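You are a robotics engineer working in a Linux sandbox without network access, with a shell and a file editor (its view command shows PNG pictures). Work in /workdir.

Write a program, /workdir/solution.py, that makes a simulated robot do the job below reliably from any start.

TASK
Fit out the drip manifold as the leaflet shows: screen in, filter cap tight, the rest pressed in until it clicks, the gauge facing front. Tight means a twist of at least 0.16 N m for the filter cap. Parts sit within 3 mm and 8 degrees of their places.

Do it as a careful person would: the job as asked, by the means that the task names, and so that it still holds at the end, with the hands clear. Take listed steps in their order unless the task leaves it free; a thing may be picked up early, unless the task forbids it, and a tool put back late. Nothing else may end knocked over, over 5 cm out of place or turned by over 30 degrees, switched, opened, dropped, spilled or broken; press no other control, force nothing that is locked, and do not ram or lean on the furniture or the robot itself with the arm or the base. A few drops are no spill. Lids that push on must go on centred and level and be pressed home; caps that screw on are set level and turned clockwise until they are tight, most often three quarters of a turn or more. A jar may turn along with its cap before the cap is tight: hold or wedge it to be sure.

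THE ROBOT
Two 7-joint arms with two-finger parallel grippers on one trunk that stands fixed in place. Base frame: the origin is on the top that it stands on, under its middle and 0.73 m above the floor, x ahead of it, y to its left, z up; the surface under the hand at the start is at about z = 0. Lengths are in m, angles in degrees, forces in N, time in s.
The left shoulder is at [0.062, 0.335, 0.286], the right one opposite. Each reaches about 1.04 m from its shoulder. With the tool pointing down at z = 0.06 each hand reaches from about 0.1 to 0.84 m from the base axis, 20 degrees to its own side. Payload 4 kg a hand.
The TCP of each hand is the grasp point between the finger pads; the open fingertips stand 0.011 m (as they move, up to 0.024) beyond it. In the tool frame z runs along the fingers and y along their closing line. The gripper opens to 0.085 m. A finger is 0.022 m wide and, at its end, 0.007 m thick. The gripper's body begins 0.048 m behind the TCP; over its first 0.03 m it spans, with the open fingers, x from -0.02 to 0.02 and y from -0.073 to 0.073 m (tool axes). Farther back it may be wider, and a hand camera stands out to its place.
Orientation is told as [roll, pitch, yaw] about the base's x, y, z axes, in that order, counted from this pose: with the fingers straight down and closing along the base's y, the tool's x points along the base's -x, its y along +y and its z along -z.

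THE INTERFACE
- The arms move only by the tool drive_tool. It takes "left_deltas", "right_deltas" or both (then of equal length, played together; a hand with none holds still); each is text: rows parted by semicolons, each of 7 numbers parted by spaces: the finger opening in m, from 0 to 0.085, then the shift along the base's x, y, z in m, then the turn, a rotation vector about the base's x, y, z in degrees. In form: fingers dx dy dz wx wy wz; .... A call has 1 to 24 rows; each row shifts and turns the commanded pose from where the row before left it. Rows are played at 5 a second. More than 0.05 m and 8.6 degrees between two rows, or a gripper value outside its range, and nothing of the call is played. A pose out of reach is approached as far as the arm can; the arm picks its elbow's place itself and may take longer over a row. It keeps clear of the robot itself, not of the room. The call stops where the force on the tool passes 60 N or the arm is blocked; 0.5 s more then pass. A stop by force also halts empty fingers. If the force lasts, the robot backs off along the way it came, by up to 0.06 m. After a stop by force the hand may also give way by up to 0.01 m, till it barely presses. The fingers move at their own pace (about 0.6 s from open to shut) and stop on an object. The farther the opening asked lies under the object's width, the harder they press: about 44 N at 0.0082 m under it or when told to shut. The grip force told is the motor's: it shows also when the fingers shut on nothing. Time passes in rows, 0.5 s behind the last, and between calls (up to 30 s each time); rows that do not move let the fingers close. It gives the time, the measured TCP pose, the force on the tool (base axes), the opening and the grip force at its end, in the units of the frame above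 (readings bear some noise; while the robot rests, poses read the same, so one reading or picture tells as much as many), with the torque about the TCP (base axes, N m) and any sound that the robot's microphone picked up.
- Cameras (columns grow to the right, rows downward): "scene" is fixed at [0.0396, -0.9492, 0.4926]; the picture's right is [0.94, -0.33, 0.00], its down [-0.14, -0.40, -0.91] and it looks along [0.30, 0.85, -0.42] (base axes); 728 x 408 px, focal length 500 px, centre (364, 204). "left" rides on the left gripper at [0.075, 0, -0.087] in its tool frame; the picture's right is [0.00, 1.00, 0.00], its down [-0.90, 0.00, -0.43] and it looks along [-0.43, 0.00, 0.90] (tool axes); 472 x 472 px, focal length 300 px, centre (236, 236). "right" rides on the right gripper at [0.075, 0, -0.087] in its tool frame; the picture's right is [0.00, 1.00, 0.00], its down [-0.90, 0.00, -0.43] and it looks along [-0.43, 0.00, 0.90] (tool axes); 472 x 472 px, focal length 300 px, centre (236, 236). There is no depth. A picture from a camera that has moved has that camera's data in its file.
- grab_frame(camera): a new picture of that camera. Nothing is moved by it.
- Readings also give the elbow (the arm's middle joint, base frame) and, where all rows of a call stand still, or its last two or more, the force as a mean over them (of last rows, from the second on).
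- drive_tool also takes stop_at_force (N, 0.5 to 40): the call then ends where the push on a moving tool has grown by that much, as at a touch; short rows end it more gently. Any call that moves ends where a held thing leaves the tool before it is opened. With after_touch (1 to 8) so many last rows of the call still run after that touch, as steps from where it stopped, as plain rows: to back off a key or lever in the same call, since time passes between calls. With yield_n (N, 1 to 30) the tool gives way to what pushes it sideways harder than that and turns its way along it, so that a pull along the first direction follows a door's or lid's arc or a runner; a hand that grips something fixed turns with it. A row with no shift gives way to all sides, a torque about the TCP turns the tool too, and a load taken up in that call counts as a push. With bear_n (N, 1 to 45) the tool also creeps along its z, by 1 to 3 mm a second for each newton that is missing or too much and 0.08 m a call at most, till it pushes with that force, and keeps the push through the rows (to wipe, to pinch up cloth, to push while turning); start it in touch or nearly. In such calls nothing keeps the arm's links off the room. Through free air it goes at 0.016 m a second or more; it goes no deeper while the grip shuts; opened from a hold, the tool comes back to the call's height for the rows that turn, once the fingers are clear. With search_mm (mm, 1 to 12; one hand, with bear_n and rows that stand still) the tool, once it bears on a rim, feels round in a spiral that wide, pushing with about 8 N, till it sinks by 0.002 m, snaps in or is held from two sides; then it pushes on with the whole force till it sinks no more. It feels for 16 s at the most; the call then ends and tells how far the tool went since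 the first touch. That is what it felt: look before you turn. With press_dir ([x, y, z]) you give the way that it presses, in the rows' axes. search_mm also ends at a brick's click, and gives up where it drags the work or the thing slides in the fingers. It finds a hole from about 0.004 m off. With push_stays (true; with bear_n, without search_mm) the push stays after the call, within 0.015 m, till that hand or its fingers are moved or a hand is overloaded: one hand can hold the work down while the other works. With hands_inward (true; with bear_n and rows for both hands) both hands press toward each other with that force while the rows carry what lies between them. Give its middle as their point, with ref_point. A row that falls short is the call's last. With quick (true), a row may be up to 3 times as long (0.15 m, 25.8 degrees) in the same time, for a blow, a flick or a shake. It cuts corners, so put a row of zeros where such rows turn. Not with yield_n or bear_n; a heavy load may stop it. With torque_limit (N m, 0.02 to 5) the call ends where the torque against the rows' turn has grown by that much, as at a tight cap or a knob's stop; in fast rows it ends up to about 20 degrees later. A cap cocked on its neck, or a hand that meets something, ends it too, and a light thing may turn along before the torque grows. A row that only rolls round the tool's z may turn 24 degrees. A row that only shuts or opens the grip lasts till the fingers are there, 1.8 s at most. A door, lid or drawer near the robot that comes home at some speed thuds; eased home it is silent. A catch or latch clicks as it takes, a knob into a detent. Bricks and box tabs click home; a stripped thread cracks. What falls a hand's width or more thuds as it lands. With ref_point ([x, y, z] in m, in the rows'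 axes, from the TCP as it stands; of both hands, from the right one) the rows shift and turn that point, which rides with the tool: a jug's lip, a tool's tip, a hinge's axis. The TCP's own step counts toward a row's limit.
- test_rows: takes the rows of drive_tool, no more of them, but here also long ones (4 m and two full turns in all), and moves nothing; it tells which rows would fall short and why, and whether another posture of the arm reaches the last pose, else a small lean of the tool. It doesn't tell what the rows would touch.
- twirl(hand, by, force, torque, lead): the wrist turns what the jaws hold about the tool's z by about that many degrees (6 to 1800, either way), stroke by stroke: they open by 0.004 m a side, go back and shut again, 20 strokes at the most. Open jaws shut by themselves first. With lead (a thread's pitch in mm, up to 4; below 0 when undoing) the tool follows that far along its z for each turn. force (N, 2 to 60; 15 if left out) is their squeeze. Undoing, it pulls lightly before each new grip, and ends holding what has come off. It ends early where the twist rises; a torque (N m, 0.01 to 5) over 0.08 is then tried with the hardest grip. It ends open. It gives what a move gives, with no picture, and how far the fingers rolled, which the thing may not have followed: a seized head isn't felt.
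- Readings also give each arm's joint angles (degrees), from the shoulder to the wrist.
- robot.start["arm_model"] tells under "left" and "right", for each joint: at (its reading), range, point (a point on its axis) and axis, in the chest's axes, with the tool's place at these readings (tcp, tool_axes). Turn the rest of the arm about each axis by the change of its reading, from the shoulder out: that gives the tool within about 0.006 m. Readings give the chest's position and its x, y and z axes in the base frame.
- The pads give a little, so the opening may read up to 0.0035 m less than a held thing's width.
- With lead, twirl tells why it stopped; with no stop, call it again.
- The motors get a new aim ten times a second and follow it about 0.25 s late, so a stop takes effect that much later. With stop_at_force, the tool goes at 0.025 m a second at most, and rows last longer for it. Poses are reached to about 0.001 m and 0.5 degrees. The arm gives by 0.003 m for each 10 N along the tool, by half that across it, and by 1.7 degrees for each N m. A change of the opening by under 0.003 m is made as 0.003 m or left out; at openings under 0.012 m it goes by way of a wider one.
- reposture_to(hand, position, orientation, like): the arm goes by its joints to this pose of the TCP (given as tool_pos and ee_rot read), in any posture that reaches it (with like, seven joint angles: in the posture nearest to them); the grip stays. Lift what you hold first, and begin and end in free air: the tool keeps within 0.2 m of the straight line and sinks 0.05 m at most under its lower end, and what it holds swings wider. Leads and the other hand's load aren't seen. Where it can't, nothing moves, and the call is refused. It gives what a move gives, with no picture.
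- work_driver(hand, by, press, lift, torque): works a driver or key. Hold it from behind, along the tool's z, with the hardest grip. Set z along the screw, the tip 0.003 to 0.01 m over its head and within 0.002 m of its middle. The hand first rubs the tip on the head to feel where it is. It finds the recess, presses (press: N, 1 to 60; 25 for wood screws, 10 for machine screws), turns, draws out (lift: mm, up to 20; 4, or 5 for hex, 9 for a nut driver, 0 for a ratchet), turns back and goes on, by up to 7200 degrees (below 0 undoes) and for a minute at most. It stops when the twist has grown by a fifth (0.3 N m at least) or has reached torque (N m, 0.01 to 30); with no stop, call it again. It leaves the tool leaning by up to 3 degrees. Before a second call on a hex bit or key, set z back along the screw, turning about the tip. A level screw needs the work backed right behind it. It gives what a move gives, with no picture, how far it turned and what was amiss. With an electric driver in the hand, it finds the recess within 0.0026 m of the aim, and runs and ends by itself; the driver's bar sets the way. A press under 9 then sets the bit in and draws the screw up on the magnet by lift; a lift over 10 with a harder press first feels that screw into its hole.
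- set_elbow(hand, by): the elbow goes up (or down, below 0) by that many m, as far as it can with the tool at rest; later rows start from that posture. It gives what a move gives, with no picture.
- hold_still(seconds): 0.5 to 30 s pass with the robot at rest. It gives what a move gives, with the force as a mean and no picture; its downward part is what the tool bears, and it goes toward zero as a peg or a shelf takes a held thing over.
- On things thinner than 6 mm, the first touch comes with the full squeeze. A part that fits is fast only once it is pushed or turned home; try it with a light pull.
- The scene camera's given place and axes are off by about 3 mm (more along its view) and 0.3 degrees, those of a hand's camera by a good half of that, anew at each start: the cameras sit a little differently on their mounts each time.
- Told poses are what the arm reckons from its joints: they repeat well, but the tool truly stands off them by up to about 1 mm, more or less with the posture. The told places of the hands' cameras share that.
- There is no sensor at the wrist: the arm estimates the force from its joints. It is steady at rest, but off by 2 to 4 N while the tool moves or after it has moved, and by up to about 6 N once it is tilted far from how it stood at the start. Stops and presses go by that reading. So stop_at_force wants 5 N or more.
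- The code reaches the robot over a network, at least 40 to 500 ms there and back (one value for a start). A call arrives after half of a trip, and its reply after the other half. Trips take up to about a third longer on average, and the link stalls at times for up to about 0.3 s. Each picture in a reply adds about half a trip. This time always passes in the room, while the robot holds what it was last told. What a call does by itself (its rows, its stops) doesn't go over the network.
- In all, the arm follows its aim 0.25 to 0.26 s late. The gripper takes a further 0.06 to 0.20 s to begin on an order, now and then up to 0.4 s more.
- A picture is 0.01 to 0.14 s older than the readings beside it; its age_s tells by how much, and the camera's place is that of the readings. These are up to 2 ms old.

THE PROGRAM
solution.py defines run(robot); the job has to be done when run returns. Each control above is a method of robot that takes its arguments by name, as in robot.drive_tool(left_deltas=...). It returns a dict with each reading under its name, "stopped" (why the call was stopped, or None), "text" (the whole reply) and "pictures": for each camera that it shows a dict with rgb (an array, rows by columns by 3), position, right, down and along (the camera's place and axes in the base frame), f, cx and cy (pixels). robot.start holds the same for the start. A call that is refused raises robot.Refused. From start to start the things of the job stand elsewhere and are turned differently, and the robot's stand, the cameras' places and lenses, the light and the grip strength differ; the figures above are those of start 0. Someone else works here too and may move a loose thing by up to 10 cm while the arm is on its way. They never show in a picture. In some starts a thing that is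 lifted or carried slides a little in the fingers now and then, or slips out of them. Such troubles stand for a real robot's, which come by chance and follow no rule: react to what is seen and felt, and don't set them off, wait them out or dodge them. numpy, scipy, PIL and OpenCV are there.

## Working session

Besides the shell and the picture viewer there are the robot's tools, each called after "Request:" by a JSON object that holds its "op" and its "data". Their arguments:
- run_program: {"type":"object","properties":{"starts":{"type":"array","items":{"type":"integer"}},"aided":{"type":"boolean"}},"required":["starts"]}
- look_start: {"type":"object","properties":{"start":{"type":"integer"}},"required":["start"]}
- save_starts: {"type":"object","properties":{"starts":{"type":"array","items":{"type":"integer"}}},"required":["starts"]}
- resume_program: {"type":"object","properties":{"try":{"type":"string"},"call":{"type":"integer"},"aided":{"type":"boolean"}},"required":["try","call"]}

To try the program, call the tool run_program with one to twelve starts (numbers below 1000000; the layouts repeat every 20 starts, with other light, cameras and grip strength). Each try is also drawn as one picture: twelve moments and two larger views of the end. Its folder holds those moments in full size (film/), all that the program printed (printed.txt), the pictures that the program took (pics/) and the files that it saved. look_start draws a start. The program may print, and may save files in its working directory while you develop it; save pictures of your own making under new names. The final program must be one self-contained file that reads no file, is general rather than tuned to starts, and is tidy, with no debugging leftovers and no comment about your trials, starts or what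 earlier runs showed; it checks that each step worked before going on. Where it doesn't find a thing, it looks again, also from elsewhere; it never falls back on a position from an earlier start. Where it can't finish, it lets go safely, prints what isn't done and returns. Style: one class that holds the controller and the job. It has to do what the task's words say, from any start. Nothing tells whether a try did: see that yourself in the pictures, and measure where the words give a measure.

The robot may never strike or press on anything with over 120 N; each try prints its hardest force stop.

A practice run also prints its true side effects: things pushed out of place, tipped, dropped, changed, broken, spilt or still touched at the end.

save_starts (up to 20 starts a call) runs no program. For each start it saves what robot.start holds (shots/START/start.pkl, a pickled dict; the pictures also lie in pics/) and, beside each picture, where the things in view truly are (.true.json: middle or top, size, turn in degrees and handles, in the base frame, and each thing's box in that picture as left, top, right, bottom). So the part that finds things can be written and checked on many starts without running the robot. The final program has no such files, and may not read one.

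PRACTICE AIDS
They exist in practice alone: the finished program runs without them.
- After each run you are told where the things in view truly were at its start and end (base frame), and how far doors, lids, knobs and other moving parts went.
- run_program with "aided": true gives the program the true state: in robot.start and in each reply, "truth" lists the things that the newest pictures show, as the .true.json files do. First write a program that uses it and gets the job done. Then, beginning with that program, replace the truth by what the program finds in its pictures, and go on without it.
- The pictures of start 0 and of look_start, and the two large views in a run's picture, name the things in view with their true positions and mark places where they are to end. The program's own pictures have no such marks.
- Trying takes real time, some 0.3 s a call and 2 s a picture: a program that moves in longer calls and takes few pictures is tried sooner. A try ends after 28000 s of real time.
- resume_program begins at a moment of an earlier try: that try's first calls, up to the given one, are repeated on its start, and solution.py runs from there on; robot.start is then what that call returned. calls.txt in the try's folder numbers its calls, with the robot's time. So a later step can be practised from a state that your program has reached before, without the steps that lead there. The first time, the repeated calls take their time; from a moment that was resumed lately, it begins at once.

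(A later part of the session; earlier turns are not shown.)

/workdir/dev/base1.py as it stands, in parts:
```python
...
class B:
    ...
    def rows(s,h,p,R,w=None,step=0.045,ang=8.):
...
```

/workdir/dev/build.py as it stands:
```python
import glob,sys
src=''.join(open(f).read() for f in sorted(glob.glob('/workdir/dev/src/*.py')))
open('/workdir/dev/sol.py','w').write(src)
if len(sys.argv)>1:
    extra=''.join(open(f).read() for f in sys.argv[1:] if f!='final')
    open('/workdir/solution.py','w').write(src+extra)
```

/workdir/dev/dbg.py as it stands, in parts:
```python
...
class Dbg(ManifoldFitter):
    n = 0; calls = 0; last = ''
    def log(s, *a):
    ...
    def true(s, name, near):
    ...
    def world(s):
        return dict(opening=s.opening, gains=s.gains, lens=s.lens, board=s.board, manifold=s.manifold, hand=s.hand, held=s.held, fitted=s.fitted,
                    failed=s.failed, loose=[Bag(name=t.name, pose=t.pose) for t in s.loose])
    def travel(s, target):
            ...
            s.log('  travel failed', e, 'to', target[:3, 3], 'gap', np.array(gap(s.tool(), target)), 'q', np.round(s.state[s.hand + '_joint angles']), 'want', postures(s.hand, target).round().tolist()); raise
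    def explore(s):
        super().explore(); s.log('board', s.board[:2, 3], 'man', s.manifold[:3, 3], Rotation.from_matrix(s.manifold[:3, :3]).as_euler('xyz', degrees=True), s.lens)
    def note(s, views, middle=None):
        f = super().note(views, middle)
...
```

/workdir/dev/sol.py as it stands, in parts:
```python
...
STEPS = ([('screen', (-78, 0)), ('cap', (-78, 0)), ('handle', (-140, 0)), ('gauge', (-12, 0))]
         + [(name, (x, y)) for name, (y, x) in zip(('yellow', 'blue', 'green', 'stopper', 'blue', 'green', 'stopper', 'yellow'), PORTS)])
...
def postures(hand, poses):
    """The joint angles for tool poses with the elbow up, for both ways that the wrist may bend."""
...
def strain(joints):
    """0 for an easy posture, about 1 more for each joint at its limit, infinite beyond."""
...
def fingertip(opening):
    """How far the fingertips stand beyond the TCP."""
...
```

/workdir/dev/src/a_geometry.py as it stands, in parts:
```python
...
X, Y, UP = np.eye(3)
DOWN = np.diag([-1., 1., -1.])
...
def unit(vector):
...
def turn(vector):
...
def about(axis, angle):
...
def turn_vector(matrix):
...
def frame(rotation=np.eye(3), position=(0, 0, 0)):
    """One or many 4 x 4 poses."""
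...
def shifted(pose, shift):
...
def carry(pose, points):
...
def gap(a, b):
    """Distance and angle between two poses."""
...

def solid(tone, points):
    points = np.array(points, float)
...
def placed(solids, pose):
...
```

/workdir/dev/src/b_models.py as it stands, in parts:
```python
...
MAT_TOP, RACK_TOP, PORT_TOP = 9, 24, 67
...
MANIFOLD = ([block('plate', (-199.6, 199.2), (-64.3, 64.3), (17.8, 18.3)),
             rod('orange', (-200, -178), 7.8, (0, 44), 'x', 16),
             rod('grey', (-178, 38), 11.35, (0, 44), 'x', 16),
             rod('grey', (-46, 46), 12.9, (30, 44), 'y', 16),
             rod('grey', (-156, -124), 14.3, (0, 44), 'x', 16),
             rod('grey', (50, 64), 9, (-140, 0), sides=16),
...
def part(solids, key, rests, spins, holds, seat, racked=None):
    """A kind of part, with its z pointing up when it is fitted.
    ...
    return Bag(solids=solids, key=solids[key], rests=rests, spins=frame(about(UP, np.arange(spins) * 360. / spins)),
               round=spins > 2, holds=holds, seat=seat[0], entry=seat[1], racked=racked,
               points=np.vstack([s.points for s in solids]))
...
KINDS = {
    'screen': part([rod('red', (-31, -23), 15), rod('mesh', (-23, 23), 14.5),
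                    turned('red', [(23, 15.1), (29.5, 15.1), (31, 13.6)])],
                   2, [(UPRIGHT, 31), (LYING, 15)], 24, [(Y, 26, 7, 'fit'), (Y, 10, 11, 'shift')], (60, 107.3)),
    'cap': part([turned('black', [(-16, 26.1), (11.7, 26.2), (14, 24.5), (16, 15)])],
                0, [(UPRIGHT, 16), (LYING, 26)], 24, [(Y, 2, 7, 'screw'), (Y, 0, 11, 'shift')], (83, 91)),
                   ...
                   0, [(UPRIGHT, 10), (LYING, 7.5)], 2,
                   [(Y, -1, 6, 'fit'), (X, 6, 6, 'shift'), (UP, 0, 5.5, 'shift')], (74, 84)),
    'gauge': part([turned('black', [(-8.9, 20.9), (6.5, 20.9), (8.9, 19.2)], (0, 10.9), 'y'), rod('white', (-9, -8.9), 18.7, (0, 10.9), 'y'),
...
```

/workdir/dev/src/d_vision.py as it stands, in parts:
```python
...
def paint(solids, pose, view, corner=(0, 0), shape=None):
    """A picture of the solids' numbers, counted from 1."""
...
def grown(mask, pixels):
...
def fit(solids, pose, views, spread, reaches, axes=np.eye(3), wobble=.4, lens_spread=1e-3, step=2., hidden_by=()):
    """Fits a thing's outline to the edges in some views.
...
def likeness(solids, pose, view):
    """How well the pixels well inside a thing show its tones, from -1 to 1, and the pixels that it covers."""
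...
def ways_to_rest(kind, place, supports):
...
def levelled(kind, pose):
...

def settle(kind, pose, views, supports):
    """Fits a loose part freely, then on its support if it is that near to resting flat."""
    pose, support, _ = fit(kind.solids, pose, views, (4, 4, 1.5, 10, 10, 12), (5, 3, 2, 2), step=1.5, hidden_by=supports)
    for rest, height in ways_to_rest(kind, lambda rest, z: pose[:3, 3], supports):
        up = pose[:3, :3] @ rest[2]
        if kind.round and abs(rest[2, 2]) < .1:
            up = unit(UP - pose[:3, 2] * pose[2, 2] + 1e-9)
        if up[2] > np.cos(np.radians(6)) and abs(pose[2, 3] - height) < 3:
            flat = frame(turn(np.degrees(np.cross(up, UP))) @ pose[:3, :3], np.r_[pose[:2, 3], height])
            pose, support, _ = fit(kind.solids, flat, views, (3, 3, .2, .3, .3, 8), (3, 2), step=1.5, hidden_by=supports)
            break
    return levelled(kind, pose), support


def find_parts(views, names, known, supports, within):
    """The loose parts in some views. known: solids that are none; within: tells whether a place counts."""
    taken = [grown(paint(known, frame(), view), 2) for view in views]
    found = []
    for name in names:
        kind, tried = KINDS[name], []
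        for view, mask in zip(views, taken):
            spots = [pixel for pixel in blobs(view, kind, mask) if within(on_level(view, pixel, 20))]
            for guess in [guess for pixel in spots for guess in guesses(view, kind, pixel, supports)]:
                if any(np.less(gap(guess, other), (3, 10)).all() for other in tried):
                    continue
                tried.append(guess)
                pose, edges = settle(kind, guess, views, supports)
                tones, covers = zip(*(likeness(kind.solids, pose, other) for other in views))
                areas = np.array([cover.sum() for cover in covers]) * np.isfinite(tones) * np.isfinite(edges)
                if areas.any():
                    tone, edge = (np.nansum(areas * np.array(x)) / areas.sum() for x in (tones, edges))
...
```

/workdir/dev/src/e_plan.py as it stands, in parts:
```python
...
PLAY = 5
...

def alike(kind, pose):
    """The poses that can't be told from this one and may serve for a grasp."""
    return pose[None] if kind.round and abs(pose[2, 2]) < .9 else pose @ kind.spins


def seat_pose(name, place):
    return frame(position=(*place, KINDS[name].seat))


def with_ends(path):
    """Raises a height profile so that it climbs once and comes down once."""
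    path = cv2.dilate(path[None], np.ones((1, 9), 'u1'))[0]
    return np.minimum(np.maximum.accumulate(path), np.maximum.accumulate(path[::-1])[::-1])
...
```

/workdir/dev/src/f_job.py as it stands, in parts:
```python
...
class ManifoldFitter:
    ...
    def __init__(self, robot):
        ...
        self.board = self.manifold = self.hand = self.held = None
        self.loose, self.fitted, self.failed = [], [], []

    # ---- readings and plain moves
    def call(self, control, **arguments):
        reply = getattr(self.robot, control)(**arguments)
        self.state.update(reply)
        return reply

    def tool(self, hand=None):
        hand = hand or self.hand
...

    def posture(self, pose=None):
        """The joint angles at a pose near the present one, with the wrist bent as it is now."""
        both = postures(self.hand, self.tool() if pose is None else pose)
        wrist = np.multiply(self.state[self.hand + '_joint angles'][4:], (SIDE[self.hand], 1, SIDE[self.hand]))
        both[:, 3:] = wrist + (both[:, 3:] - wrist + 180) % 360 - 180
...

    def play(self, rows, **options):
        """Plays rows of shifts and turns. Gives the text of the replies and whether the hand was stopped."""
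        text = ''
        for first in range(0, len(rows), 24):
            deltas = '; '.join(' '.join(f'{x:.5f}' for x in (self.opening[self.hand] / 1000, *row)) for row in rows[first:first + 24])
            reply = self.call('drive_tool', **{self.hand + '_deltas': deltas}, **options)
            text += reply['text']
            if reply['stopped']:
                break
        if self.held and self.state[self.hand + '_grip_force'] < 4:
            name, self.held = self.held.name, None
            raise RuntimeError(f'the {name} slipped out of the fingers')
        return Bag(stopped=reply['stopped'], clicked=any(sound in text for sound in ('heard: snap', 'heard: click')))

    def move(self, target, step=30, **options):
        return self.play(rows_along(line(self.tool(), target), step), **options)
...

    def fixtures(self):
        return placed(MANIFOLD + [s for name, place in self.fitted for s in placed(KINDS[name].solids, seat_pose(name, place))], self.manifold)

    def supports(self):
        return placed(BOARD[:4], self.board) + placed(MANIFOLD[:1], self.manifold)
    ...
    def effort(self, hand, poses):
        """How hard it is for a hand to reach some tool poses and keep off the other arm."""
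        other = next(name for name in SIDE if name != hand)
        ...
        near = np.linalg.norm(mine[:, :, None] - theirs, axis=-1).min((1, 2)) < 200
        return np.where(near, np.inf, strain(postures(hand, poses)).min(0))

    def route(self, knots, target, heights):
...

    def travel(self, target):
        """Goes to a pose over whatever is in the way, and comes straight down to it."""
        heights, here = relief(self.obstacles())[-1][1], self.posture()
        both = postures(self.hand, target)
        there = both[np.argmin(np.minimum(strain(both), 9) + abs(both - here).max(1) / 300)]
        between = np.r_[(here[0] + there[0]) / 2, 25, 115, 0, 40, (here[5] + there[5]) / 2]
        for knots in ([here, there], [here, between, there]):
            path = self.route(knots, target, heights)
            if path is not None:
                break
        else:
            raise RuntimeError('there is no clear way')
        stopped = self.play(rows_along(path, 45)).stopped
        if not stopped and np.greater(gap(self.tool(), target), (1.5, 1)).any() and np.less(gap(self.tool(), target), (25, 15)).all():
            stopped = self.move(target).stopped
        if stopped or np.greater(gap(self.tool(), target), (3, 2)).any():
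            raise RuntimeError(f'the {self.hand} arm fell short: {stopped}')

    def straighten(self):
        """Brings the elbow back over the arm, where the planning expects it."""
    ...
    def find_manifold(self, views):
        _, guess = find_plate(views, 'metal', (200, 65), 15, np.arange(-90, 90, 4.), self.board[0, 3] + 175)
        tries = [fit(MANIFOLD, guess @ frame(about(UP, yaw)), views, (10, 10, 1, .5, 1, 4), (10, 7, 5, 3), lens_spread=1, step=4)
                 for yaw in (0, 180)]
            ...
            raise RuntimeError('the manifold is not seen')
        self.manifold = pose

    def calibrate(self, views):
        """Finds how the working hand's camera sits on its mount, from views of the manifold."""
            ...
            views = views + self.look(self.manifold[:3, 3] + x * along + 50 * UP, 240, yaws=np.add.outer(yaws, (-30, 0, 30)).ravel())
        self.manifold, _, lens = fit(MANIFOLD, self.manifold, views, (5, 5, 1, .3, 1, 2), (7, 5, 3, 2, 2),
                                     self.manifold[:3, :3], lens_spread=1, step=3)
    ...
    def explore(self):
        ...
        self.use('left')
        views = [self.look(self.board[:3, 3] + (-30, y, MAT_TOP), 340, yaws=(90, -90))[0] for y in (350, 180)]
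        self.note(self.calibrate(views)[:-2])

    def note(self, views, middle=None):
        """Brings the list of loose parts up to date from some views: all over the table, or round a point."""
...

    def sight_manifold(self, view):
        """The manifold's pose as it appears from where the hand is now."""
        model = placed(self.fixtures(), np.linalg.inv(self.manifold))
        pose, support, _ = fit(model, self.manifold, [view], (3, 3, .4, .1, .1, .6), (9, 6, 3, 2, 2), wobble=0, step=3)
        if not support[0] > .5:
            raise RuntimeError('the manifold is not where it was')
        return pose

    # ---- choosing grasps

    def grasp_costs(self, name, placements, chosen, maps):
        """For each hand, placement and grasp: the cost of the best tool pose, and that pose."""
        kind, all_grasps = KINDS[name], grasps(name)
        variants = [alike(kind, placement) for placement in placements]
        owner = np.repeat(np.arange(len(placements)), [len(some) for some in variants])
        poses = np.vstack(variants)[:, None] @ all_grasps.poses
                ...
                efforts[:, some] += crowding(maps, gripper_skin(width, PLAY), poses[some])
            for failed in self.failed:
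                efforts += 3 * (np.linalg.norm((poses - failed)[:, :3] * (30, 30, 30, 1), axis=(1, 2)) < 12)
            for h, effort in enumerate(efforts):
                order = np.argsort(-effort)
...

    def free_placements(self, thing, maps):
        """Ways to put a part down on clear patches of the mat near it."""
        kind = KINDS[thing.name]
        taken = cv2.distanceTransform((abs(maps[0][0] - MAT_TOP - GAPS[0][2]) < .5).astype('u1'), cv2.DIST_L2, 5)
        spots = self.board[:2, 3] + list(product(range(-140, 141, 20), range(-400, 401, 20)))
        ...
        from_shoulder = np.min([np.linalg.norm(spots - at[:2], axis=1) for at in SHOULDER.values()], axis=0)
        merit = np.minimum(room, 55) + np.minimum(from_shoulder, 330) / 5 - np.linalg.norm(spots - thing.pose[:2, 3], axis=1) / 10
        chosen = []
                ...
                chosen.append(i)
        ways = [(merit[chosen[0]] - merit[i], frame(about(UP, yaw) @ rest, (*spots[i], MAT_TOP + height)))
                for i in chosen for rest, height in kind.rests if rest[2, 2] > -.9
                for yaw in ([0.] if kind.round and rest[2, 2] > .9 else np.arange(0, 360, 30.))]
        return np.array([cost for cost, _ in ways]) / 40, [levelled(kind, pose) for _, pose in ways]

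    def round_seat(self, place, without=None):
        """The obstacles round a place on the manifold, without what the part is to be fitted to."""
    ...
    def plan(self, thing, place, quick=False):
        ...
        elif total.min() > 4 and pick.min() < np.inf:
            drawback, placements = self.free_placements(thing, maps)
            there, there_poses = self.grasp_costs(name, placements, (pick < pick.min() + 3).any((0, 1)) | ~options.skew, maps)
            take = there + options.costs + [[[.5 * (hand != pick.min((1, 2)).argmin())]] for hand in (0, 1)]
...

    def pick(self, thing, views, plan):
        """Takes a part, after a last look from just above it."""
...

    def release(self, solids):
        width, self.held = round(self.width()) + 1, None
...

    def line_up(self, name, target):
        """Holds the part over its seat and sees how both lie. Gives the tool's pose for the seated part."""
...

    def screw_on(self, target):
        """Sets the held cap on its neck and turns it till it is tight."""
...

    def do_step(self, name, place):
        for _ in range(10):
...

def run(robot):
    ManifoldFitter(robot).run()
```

```bash
cd /workdir; python3 - <<'EOF'
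def sub(s,a,b):
    assert s.count(a)==1,(s.count(a),a); return s.replace(a,b)
def between(s,a,b,new):
    i=s.index(a); j=s.index(b,i); return s[:i]+new+s[j:]
p='dev/src/b_models.py'; s=open(p).read()
s=sub(s,'''[(Y, -1, 6, 'fit'), (X, 6, 6, 'shift'), (UP, 0, 5.5, 'shift')], (74, 84)),''','''[(Y, -1, 6, 'fit'), (X, 6, 6, 'shift'), (UP, 0, 6.2, 'shift')]
                   + [(about(Y, angle) @ UP, 0, 6.2, 'free') for angle in (-30, -15, 15, 30)], (74, 84)),''')
open(p,'w').write(s)

p='dev/src/d_vision.py'; s=open(p).read()
s=between(s,'def settle(','def find_parts(','''def settle(kind, pose, views, supports):
    """Fits a loose part as resting flat on its support, unless it is seen to lean."""
    pose, support, _ = fit(kind.solids, pose, views, (4, 4, 1.5, 10, 10, 12), (5, 3, 2, 2), step=1.5, hidden_by=supports)
    for rest, height in ways_to_rest(kind, lambda rest, z: pose[:3, 3], supports):
        up = pose[:3, :3] @ rest[2]
        if kind.round and abs(rest[2, 2]) < .1:
            up = unit(UP - pose[:3, 2] * pose[2, 2] + 1e-9)
        if up[2] > np.cos(np.radians(13)) and abs(pose[2, 3] - height) < 3:
            flat = frame(turn(np.degrees(np.cross(up, UP))) @ pose[:3, :3], np.r_[pose[:2, 3], height])
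            flat, firm, _ = fit(kind.solids, flat, views, (3, 3, .2, .3, .3, 8), (3, 2), step=1.5, hidden_by=supports)
            if up[2] > np.cos(np.radians(5)) or np.nansum(firm - support) > -.06 * len(views):
                return levelled(kind, flat), firm
    return levelled(kind, pose), support


def fit_held(kind, expected, closing, view):
    """How far a held part has slid and tipped between the pads, and the share of its outline that says so.

    Its distance from the camera can't be told as well as it is known, so it is left as expected.
    """
    sight = unit(expected[:3, 3] - view.eye)
    axes, tries = np.c_[np.cross(closing, sight), closing, sight], []
    for slide, tip in product((0, -2.5, 2.5, -5, 5, -8, 8, -11, 11), (0., -12., 12.)):
        start = frame(about(closing, tip) @ expected[:3, :3], expected[:3, 3] + slide * axes[:, 0])
        pose, support, _ = fit(kind.solids, start, [view], (1.2, .5, .1, .5, 3, .5), (4, 2, 2), axes, wobble=0, step=1.5)
        tries.append((np.nan_to_num(support[0]) - np.dot((.015, .008), gap(pose, expected)), pose, support[0]))
    return max(tries, key=lambda one: one[0])[1:]


''')
s=s.replace('''"""How far a held part has slid and tipped between the pads, and the share of its outline that says so.''','''"""The pose of a part that may have slid and tipped between the pads, and the share of its outline that fits.''')
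open(p,'w').write(s)

p='dev/src/f_job.py'; s=open(p).read()
s=sub(s,'''        self.loose, self.fitted, self.failed = [], [], []
''','''        self.loose, self.fitted, self.failed, self.stiff = [], [], [], set()
        self.clicked = self.manifold_lost = False
''')
s=sub(s,'''        self.state.update(reply)
        return reply
''','''        self.state.update(reply)
        self.clicked |= 'heard: snap' in reply['text'] or 'heard: click' in reply['text']
        return reply
''')
s=between(s,'    def play(','    def move(','''    def play(self, rows, **options):
        """Plays rows of shifts and turns. Tells why the hand was stopped, if it was."""
        for first in range(0, len(rows), 24):
            deltas = '; '.join(' '.join(f'{x:.5f}' for x in (self.opening[self.hand] / 1000, *row)) for row in rows[first:first + 24])
            stopped = self.call('drive_tool', **{self.hand + '_deltas': deltas}, **options)['stopped']
            if stopped:
                break
        if self.held and self.grip() < 4:
            name, self.held = self.held.name, None
            raise RuntimeError(f'the {name} slipped out of the fingers')
        return stopped

''')
s=sub(s,'''    def posture(self, pose=None):
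        """The joint angles at a pose near the present one, with the wrist bent as it is now."""
        both = postures(self.hand, self.tool() if pose is None else pose)
''','''    def grip(self):
        return self.state[self.hand + '_grip_force']

    def posture(self):
        """The joint angles that the present pose has with the elbow up."""
        both = postures(self.hand, self.tool())
''')
s=between(s,'    def fixtures(','    def supports(','''    def assembly(self):
        return MANIFOLD + [s for name, place in self.fitted for s in placed(KINDS[name].solids, seat_pose(name, place))]

    def fixtures(self):
        return placed(self.assembly(), self.manifold)

''')
s=sub(s,'''        """How hard it is for a hand to reach some tool poses and keep off the other arm."""''','''        """How hard it is for a hand to reach some tool poses and keep off the other arm; more where it failed before."""''')
s=sub(s,'''        return np.where(near, np.inf, strain(postures(hand, poses)).min(0))
''','''        again = sum(np.linalg.norm((poses - failed)[:, :2] * (30, 30, 30, 1), axis=(1, 2)) < 10 for failed in self.failed)
        return np.where(near, np.inf, strain(postures(hand, poses)).min(0) + 3 * again)
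''')
s=between(s,'    def travel(','    def straighten(','''    def travel(self, target):
        """Goes to a pose over whatever is in the way, and comes straight down to it."""
        (least, ample), here = relief(self.obstacles())[-1], self.posture()
        both = postures(self.hand, target)
        there = both[np.argmin(np.minimum(strain(both), 9) + abs(both - here).max(1) / 300)]
        azimuth, *_, spin = (here + there) / 2
        ways = [[here, there]] + [[here, np.r_[share * azimuth, 25, 115, 0, 40, spin], there] for share in (1, 0)]
        paths = (self.route(knots, target, heights) for heights in (ample, least) for knots in ways)
        path = next((path for path in paths if path is not None), None)
        trouble = 'there is no clear way' if path is None else self.play(rows_along(path, 45))
        if not trouble and not close(self.tool(), target, 1.5, 1) and close(self.tool(), target, 25, 15):
            trouble = self.move(target)
        if trouble or not close(self.tool(), target, 3, 2):
            self.failed.append(target)
            raise RuntimeError(f'the {self.hand} hand did not arrive: {trouble or "it fell short"}')

''')
s=sub(s,'''fit(MANIFOLD, guess @''','''fit(self.assembly(), guess @''')
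s=sub(s,'''        self.manifold = pose

''','''        self.manifold, self.manifold_lost = pose, False

''')
s=sub(s,'''fit(MANIFOLD, self.manifold, views, (5''','''fit(self.assembly(), self.manifold, views, (5''')
s=between(s,'    def sight_manifold(','    # ---- choosing grasps','''    def sight_manifold(self, view):
        """The manifold's pose as it appears from where the hand is now."""
        pose, support, _ = fit(self.assembly(), self.manifold, [view], (3, 3, .4, .1, .1, .6), (9, 6, 3, 2, 2), wobble=0, step=3)
        if not support[0] > .36 or not close(pose, self.manifold, 7, 3):
            self.manifold_lost = True
            raise RuntimeError('the manifold is not where it was')
        return pose

    def find_manifold_again(self):
        self.use('right')
        views = [self.look(self.board[:3, 3] + (-40, y, MAT_TOP), 365, yaws=(90, -90))[0] for y in (-110, 90)]
        self.find_manifold(views)
        self.calibrate(views)

''')
s=sub(s,'''            for failed in self.failed:
                efforts += 3 * (np.linalg.norm((poses - failed)[:, :3] * (30, 30, 30, 1), axis=(1, 2)) < 12)
''','')
s=sub(s,'''    def free_placements(self, thing, maps):
        """Ways to put a part down on clear patches of the mat near it."""
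        kind = KINDS[thing.name]
''','''    def free_placements(self, kind, near, rests, maps):
        """Ways to put a part down on clear patches of the mat near a point, each with its drawback."""
''')
s=sub(s,"np.linalg.norm(spots - thing.pose[:2, 3], axis=1) / 10","np.linalg.norm(spots - near[:2], axis=1) / 10")
s=sub(s,'''                for i in chosen for rest, height in kind.rests if rest[2, 2] > -.9
                for yaw in ([0.] if kind.round and rest[2, 2] > .9 else np.arange(0, 360, 30.))]
        return np.array([cost for cost, _ in ways]) / 40, [levelled(kind, pose) for _, pose in ways]
''','''                for i in chosen for rest, height in rests for yaw in np.arange(0, 360, 30.)]
        return np.array([cost for cost, _ in ways]) / 40, np.array([pose for _, pose in ways])
''')
s=sub(s,'''            drawback, placements = self.free_placements(thing, maps)
''','''            rests = [(rest, height) for rest, height in KINDS[name].rests if rest[2, 2] > -.9]
            drawback, placements = self.free_placements(KINDS[name], thing.pose[:3, 3], rests, maps)
''')
s=sub(s,"        variants = [alike(kind, placement) for placement in placements]\n","        variants = [alike(kind, levelled(kind, placement), len(placements) == 1) for placement in placements]\n")
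s=between(s,'    def pick(','    def release(','''    def approach(self, thing, views, place):
        """Brings the open fingers over a part and looks once more. Gives the plan, with its pick brought up to date."""
        kind = KINDS[thing.name]
        for _ in range(3):
            plan, before = self.plan(thing, place), thing.pose
            if plan.cost == np.inf:
                raise RuntimeError(f'the {thing.name} cannot be grasped where it is')
            self.use(plan.hand)
            self.opening[self.hand] = self.ample_opening(plan.width, plan.pick, self.obstacles(thing))
            self.travel(shifted(plan.pick, 42 * UP))
            views = views + [self.picture()]
            thing.pose, support = settle(kind, before, views, self.supports())
            if support[-1] < .35:
                self.failed.append(plan.pick)
                break
            swing = (np.degrees(np.cross(before[:3, 2], thing.pose[:3, 2])) if kind.round
                     else turn_vector(thing.pose[:3, :3] @ before[:3, :3].T))
            shift = thing.pose[:3, 3] - before[:3, 3]
            if np.linalg.norm(swing) < 6 and np.linalg.norm(shift) < 3:
                plan.pick = frame(turn(swing * UP), before[:3, 3] + shift * (1, 1, 0)) @ shifted(plan.pick, -before[:3, 3])
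                return plan
        raise RuntimeError(f'the {thing.name} is no longer where it was')

    def pick(self, thing, plan):
        self.move(shifted(plan.pick, 28 * UP))
        if self.lower(plan.pick, 9) and not close(self.tool(), plan.pick, 2, 2):
            self.failed.append(plan.pick)
            raise RuntimeError(f'the fingers met something beside the {thing.name}')
        self.fingers(4 if plan.skew else plan.width - (12 if plan.seats and thing.name not in ('screen', 'cap') else 6))
        if self.grip() < 4 or not (11 if plan.skew else plan.width - 5) < self.width() < plan.width + 2.5:
            self.failed.append(plan.pick)
            self.fingers(max(self.width(), plan.width) + PLAY)
            raise RuntimeError(f'the {thing.name} was not gripped as planned')
        self.loose = [other for other in self.loose if other is not thing]
        self.held = Bag(name=thing.name, grasp=plan.grasp, found=plan.pick @ np.linalg.inv(plan.grasp))
        self.lift(30, 12)

''')
s=between(s,'    def line_up(','    def screw_on(','''    def lay_aside(self):
        """Puts the held part down on a clear patch, the same way up as it was found."""
        kind, found, maps = KINDS[self.held.name], self.held.found, relief(self.obstacles())
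        rest = found[:3, :3], -(kind.points @ found[2, :3]).min()
        drawback, placements = self.free_placements(kind, found[:3, 3], [rest], maps)
        poses = placements @ self.held.grasp
        tight = crowding(maps, gripper_skin(round(self.width()), PLAY), shifted(poses, UP))
        self.put_down(self.easiest(poses, drawback + self.effort(self.hand, poses) + tight))

    def line_up(self, name, target):
        """Holds the part over its seat and sees how both lie. Gives the tool's pose for the seated part."""
        kind = KINDS[name]
        self.travel(shifted(target, (kind.entry - kind.seat + 12) * UP))
        view, tool = self.picture(), self.tool()
        expected = tool @ np.linalg.inv(self.held.grasp)
        pose, support = fit_held(kind, expected, tool[:3, 1], view)
        if not support > .35 or not close(pose, expected, 4.5, 7.5):
            raise RuntimeError(f'the {name} has shifted in the fingers')
        view.free *= ~grown(paint(kind.solids, pose, view), 3)
        seat = (target @ np.linalg.inv(self.held.grasp))[:3, 3]
        shift = carry(self.sight_manifold(view) @ np.linalg.inv(self.manifold), seat[None])[0] - seat
        sight = unit(seat - view.eye)
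        return shifted(target, shift - .75 * (shift @ sight) * sight - .7 * (pose - expected)[:3, 3])

    def push(self, force, rows=6, **options):
        self.play(np.zeros((rows, 6)), bear_n=force, press_dir=[0, 0, -1], **options)

    def insert(self, name, target):
        """Feeds the held part into its seat, feeling for it if need be, and presses it till it clicks."""
        def above():
            return self.tool()[2, 3] - target[2, 3]

        depth, self.clicked = KINDS[name].entry - KINDS[name].seat, False
        self.move(shifted(target, (depth + 3.5) * UP))
        if not self.move(shifted(target, (depth - 6) * UP), .8, stop_at_force=6):
            self.lower(shifted(target, -1.5 * UP))
        if above() > 4 and not self.clicked:
            self.push(10, 2, search_mm=4)
        if above() > 4 and not self.clicked:
            self.lower(shifted(self.tool(), -(above() + 1) * UP))
        if not -4 < above() < 5 and not self.clicked:
            raise RuntimeError(f'the {name} did not go in')
        for share in (.65, .9):
            if name != 'screen' and not self.clicked:
                self.push(share * self.grip())

''')
s=between(s,'    def screw_on(','    def do_step(','''    def twirl(self, by, **options):
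        text = self.call('twirl', hand=self.hand, by=by, force=20, lead=3 * np.sign(by), **options)['text']
        self.opening[self.hand] = min(self.width() - 6 * (self.grip() > 4), OPEN)
        return text

    def screw_on(self, target):
        """Sets the held cap on its neck and turns it till it is tight; takes it off again if it sticks halfway."""
        depth, cap = KINDS['cap'].entry - KINDS['cap'].seat, self.held
        self.move(shifted(target, (depth + 7) * UP))
        self.move(target, 1, stop_at_force=6)
        if self.tool()[2, 3] - target[2, 3] > depth + 3.5:
            raise RuntimeError('the cap did not settle on its neck')
        self.held = None
        tight = any('rose to the torque' in self.twirl(1200, torque=.27) for _ in range(4))
        if not tight or self.tool()[2, 3] - target[2, 3] > 4.5:
            self.twirl(-1500)
            if self.grip() > 4:
                self.held = cap
            raise RuntimeError('the cap did not come tight at its seat')

    def stands_on_seat(self, name, place):
        """Whether the hand's camera shows the part upright at its place, and the manifold's pose in that view."""
        kind, view = KINDS[name], self.picture()
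        manifold = self.sight_manifold(view)
        pose, support, _ = fit(kind.solids, manifold @ seat_pose(name, place), [view], (.5, .5, 3, 2, 2, 3), (6, 4, 2),
                               wobble=0, step=1.5, hidden_by=placed(MANIFOLD, manifold))
        return support[0] > .4 and likeness([kind.key], pose, view)[0] > 0, manifold

    def press_home(self, name, place):
        """Presses a part that stands in its seat down with the fingertips, till it clicks."""
        opening = 3
        top = seat_pose(name, place)[:3, 3] + (KINDS[name].points[:, 2].max() + fingertip(opening)) * UP
        poses = self.manifold @ frame(about(UP, np.arange(0, 360, 90.)) @ DOWN, top)
        self.use(min(SIDE, key=lambda hand: self.effort(hand, poses).min() + (hand != self.hand)))
        target = self.easiest(poses, self.effort(self.hand, poses))
        self.opening[self.hand] = opening
        self.travel(shifted(target, 35 * UP))
        there, manifold = self.stands_on_seat(name, place)
        if not there:
            raise RuntimeError(f'the {name} does not stand in its seat')
        target = manifold @ np.linalg.inv(self.manifold) @ target
        self.move(shifted(target, 12 * UP))
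        self.move(shifted(target, -3 * UP), 1.5, stop_at_force=7)
        for force in (32, 45):
            if not self.clicked:
                self.push(force)
        if not self.clicked:
            self.move(shifted(self.tool(), -2.5 * UP), .5)
        self.lift(40)

    def fit_part(self, name, place):
        """One attempt at a step. Tells whether the part is fitted; else it has been laid out for a better grasp."""
        if self.manifold_lost:
            self.find_manifold_again()
        thing, views = self.locate(name, place)
        plan = self.approach(thing, views, place)
        self.pick(thing, plan)
        if not plan.seats:
            self.put_down(plan.target)
            return False
        target = self.line_up(name, plan.target)
        if name == 'cap':
            self.screw_on(target)
        else:
            self.insert(name, target)
            if KINDS[name].barbed and not self.clicked and name not in self.stiff:
                self.stiff.add(name)
                raise RuntimeError(f'the {name} did not click and may be beside its port')
            self.release(self.round_seat(place))
        self.lift(45, 15)
        if name == 'screen' and not self.stands_on_seat(name, place)[0]:
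            raise RuntimeError('the screen is not in its bowl')
        if name in ('screen', 'cap') or self.clicked:
            self.stiff.discard(name)
        else:
            self.press_home(name, place)
            if not self.clicked:
                print(f'The {name} at {place} stands in its seat and was pressed hard, but no click was heard.')
        return True

    def recover(self):
        """Gets the hand clear after a setback, and puts down what it holds."""
        for _ in range(3):
            try:
                self.lift(np.clip(190 - self.tool()[2, 3], 0, 60), 15)
                if self.held:
                    self.lay_aside()
                return
            except (RuntimeError, self.robot.Refused) as trouble:
                print(f'While recovering: {trouble}.')

''')
open(p,'w').write(s)

p='dev/src/a_geometry.py'; s=open(p).read()
s=sub(s,'''def solid(tone, points):''','''def close(a, b, distance, angle):
    return np.less(gap(a, b), (distance, angle)).all()


def solid(tone, points):''')
open(p,'w').write(s)
p='dev/src/d_vision.py'; s=open(p).read()
s=sub(s,"np.less(gap(guess, other), (3, 10)).all()","close(guess, other, 3, 10)")
open(p,'w').write(s)
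p='dev/src/b_models.py'; s=open(p).read()
s=sub(s,"round=spins > 2, holds","round=spins > 2, barbed=spins > 2 and racked is not None, holds")
open(p,'w').write(s)
p='dev/src/e_plan.py'; s=open(p).read()
s=between(s,'def alike(','def seat_pose(','''def alike(kind, pose, every):
    """The poses that can't be told from this one and may serve for a grasp: every one, or not the spins of a round part."""
    return pose[None] if kind.round and (abs(pose[2, 2]) < .9 or not every) else pose @ kind.spins


''')
open(p,'w').write(s)
EOF
grep -n "\.stopped\|\.clicked" dev/src/f_job.py | head -30
```

```text
14:        self.clicked = self.manifold_lost = False
21:        self.clicked |= 'heard: snap' in reply['text'] or 'heard: click' in reply['text']
446:        depth, self.clicked = KINDS[name].entry - KINDS[name].seat, False
450:        if above() > 4 and not self.clicked:
452:        if above() > 4 and not self.clicked:
454:        if not -4 < above() < 5 and not self.clicked:
457:            if name != 'screen' and not self.clicked:
504:            if not self.clicked:
506:        if not self.clicked:
525:            if KINDS[name].barbed and not self.clicked and name not in self.stiff:
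532:        if name in ('screen', 'cap') or self.clicked:
536:            if not self.clicked:
```

```bash
cd /workdir; cat > dev/ed.py <<'EOF'
class File:
    def __init__(s,n): s.p=n if '/' in n else '/workdir/dev/src/'+n; s.s=open(s.p).read()
    def sub(s,a,b):
        assert s.s.count(a)==1,(s.s.count(a),a); s.s=s.s.replace(a,b); return s
    def between(s,a,b,new):
        i=s.s.index(a); j=s.s.index(b,i) if b else len(s.s); s.s=s.s[:i]+new+s.s[j:]; return s
    def __enter__(s): return s
    def __exit__(s,t,*a):
        if t is None: open(s.p,'w').write(s.s)
EOF
cd dev; python3 - <<'EOF'
from ed import File
with File('e_plan.py') as f:
    f.between('def alike(','def seat_pose(','''def alike(kind, pose):
    """The poses that can't be told from this one and may serve for a grasp."""
    return pose[None] if kind.round and abs(pose[2, 2]) < .9 else pose @ kind.spins


def ways_to_put_down(kind):
    """The (turn, height of the middle) with which a part may be put down for a new grasp."""
    return [(levelled(kind, frame(about(UP, yaw) @ rest))[:3, :3], height) for rest, height in kind.rests if rest[2, 2] > -.9
            for yaw in ([0.] if kind.round and rest[2, 2] > .9 else np.arange(0, 360, 30.))]


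''')
with File('f_job.py') as f:
    f.sub("[alike(kind, levelled(kind, placement), len(placements) == 1) for","[alike(kind, placement) for")
    f.between("        ways = [(merit[chosen[0]]","    def round_seat(",'''        return (np.repeat(merit[chosen[0]] - merit[chosen], len(rests)) / 40,
                np.array([frame(rest, (*spots[i], MAT_TOP + height)) for i in chosen for rest, height in rests]))

''')
    f.sub('''            rests = [(rest, height) for rest, height in KINDS[name].rests if rest[2, 2] > -.9]
            drawback, placements = self.free_placements(KINDS[name], thing.pose[:3, 3], rests, maps)
''','''            drawback, placements = self.free_placements(KINDS[name], thing.pose[:3, 3], ways_to_put_down(KINDS[name]), maps)
''')
    f.sub('''        rest = found[:3, :3], -(kind.points @ found[2, :3]).min()
        drawback, placements = self.free_placements(kind, found[:3, 3], [rest], maps)
''','''        rests = [(about(UP, yaw) @ found[:3, :3], -(kind.points @ found[2, :3]).min()) for yaw in np.arange(0, 360, 30.)]
        drawback, placements = self.free_placements(kind, found[:3, 3], rests, maps)
''')
    f.between("    def recover(",None,'''    def set_down_here(self):
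        self.lower(shifted(self.tool(), -self.tool()[2, 3] * UP))
        self.release([])
        self.lift(80, 15)

    def recover(self):
        """Gets the hand clear of the work, and puts down what it holds."""
        for get_rid in (self.lay_aside, self.lay_aside, self.set_down_here):
            try:
                self.lift(np.clip(200 - self.tool()[2, 3], 0, 60), 15)
                return self.held and get_rid()
            except Exception as trouble:
                print(f'While recovering: {trouble}.')

    def persist(self, attempts, action, *arguments):
        """Repeats an action till it tells that it is done, recovering from each setback. Tells whether it got done."""
        for _ in range(attempts):
            try:
                if action(*arguments):
                    return True
            except Exception as trouble:
                print(f'Setback: {trouble}.')
                self.recover()
        return False

    def do_step(self, name, place):
        covers_too_soon = name == 'cap' and not self.fitted
        if not covers_too_soon and self.persist(14, self.fit_part, name, place):
            self.fitted.append((name, place))

    def run(self):
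        if self.persist(3, self.explore):
            for name, place in STEPS:
                self.do_step(name, place)
        self.recover()
        undone = [f'{name} at {place}' for name, place in STEPS if (name, place) not in self.fitted]
        print('Not done: ' + ', '.join(undone) if undone else 'The manifold is fitted out.')


def run(robot):
    ManifoldFitter(robot).run()
''')
    f.sub('''        views = [self.look(self.board[:3, 3] + (-30, y, MAT_TOP), 340, yaws=(90, -90))[0] for y in (350, 180)]
        self.note(self.calibrate(views)[:-2])
''','''        views = [self.look(self.board[:3, 3] + (-30, y, MAT_TOP), 340, yaws=(90, -90))[0] for y in (350, 180)]
        self.note(self.calibrate(views)[:-2])
        return True
''')
with File('/workdir/dev/dbg.py') as f:
    f.between("    def explore(s):","    def note(",'''    def explore(s):
        super().explore(); s.log('board', s.board[:2, 3], 'man', s.manifold[:3, 3], Rotation.from_matrix(s.manifold[:3, :3]).as_euler('xyz', degrees=True), s.lens); return True
''')
    f.sub("failed=s.failed, loose","failed=s.failed, stiff=s.stiff, loose")
    f.sub("        return r\n    def true(","        if s.board is not None and r['left_elbow'][1] * 1000 > s.board[1, 3] + 520: s.log('  ELBOW', r['left_elbow'])\n        return r\n    def true(")
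    f.between("    def pick(s","    def do_step(",'''    def pick(s, thing, plan):
        super().pick(thing, plan); s.log('  v%d picked w %.1f g %.0f' % (s.n, s.width(), s.grip()), 'q', np.round(s.state[s.hand + '_joint angles']))
    def line_up(s, name, target):
        try: t = super().line_up(name, target); c = (t - target)[:3, 3]
        except RuntimeError: c = None; raise
        finally:
            if s.held and s.fit:
                P = s.tool() @ np.linalg.inv(s.held.grasp); (pose, sup), s.fit[:] = s.fit[0], []
                s.log('  v%d line' % s.n, 'fit', (pose - P)[:3, 3], '%.0fdeg s%.2f' % (gap(pose, P)[1], sup), s.true(name, P[:3, 3]), 'corr', c, 'z %.1f' % target[2, 3], 'q', np.round(s.state[s.hand + '_joint angles']))
        return t
    def stands_on_seat(s, name, place):
        r = super().stands_on_seat(name, place); s.log('  v%d stands' % s.n, r[0], s.true(name, (s.manifold @ seat_pose(name, place))[:3, 3])); return r
    def recover(s):
        tb = traceback.format_exc().strip().split('\\n'); s.log('  SETBACK', tb[-1] if 'RuntimeError' in tb[-1] or len(tb) < 2 else tb[-8:]); super().recover()
''')
    f.sub("    n = 0; calls = 0; last = ''","    n = 0; calls = 0; fit = []")
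    f.sub("def run(robot):\n","_fh = fit_held\ndef fit_held(*a):\n    Dbg.fit[:] = [_fh(*a)]; return Dbg.fit[0]\ndef run(robot):\n")
EOF
cd ..; python3 dev/build.py; python3 dev/build.py dev/dbg.py; python3 tmp/t12.py 0 5 16 > tmp/o1.txt & python3 tmp/t12.py 1 3 8 > tmp/o2.txt; wait; cat tmp/o1.txt tmp/o2.txt
```

```text
5 22s scr:lw30,0>0(-0.0)  cap:lw52,25>25(1.5) lw52,0>0(-0.0)  han:lw20,38>38(5.8) lw52,45>45(3.3) lw15,0>0(0.0)  gau:lw64,0>0(4.1) rw42,45>45(2.8)  yel:rw19,43>45(2.4)  blu:rw19,1>0(3.1) rw19,38>52(2.1)  gre:rw19,1>0(3.0) rw19,38>52(1.9)  sto:rw16,42>45(2.9)  blu:rw27s,46>45(8.9) lw19,52>38(2.3)  gre:lw19,6>15(3.5) lw19,45>45(2.1)  sto:lw16,38>52(2.9)  yel:lw19,33>32(4.2) rw19,38>52(2.6) 
16 19s scr:lw30,0>0(0.1)  cap:lw52,15>15(1.4) lw52,0>0(0.0)  han:lw20,32>32(6.5) lw52,38>52(4.0) lw15,15>15(0.2)  gau:lw18,0>0(0.0)  yel:rw19,45>45(3.3)  blu:rw19,15>15(0.4)  gre:rw19,0>0(2.8) rw19,38>52(1.4)  sto:rw16,0>0(3.8) lw16,52>38(1.9)  blu:lw19,0>0(2.6) lw19,45>45(1.2)  gre:lw34,0>0(2.7) lw19,45>45(1.3)  sto:lw16,15>15(3.8) lw16,52>38(1.2)  yel:lw27s,0>0(6.3) lw19,52>38(1.3) 
3 21s scr:lw30,0>0(-0.0)  cap:lw52,15>15(1.5) lw52,0>0(-0.0)  han:lw20,38>38(6.4) rw52,45>45(4.2) lw15,0>0(0.7)  gau:lw18,0>0(0.0)  yel:lw19,2>0(2.3) lw19,38>52(1.2)  blu:lw19,37>52(1.3)  gre:lw19,36>52(1.4)  sto:lw16,2>0(2.2) lw16,38>52(1.2)  blu:lw19,13>15(3.1) lw19,45>45(1.2)  gre:rw19,1>0(3.3) rw19,45>45(1.6)  sto:rw25,2>0(3.3) rw16,45>45(1.4)  yel:rw27s,13>15(6.5) rw19,45>45(1.3) 
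8 18s scr:lw30,0>0(-0.0)  cap:lw52,15>15(1.3) lw52,0>0(-0.0)  han:rw20,15>15(6.0) rw52,0>0(3.8) rw52,45>45(2.5) rw15,0>0(0.0)  gau:rw18,15>15(0.2)  yel:rw19,15>15(0.4)  blu:rw19,15>15(0.3)  gre:rw19,45>45(2.5)  sto:rw16,0>0(2.9) rw16,38>52(1.8)  blu:rw19,15>15(3.7) lw19,52>38(1.9)  gre:lw19,0>0(3.3) lw19,45>45(2.0)  sto:lw16,15>15(3.3) lw16,45>45(2.0)  yel:lw19,0>0(3.1) lw19,45>45(2.0) 
```

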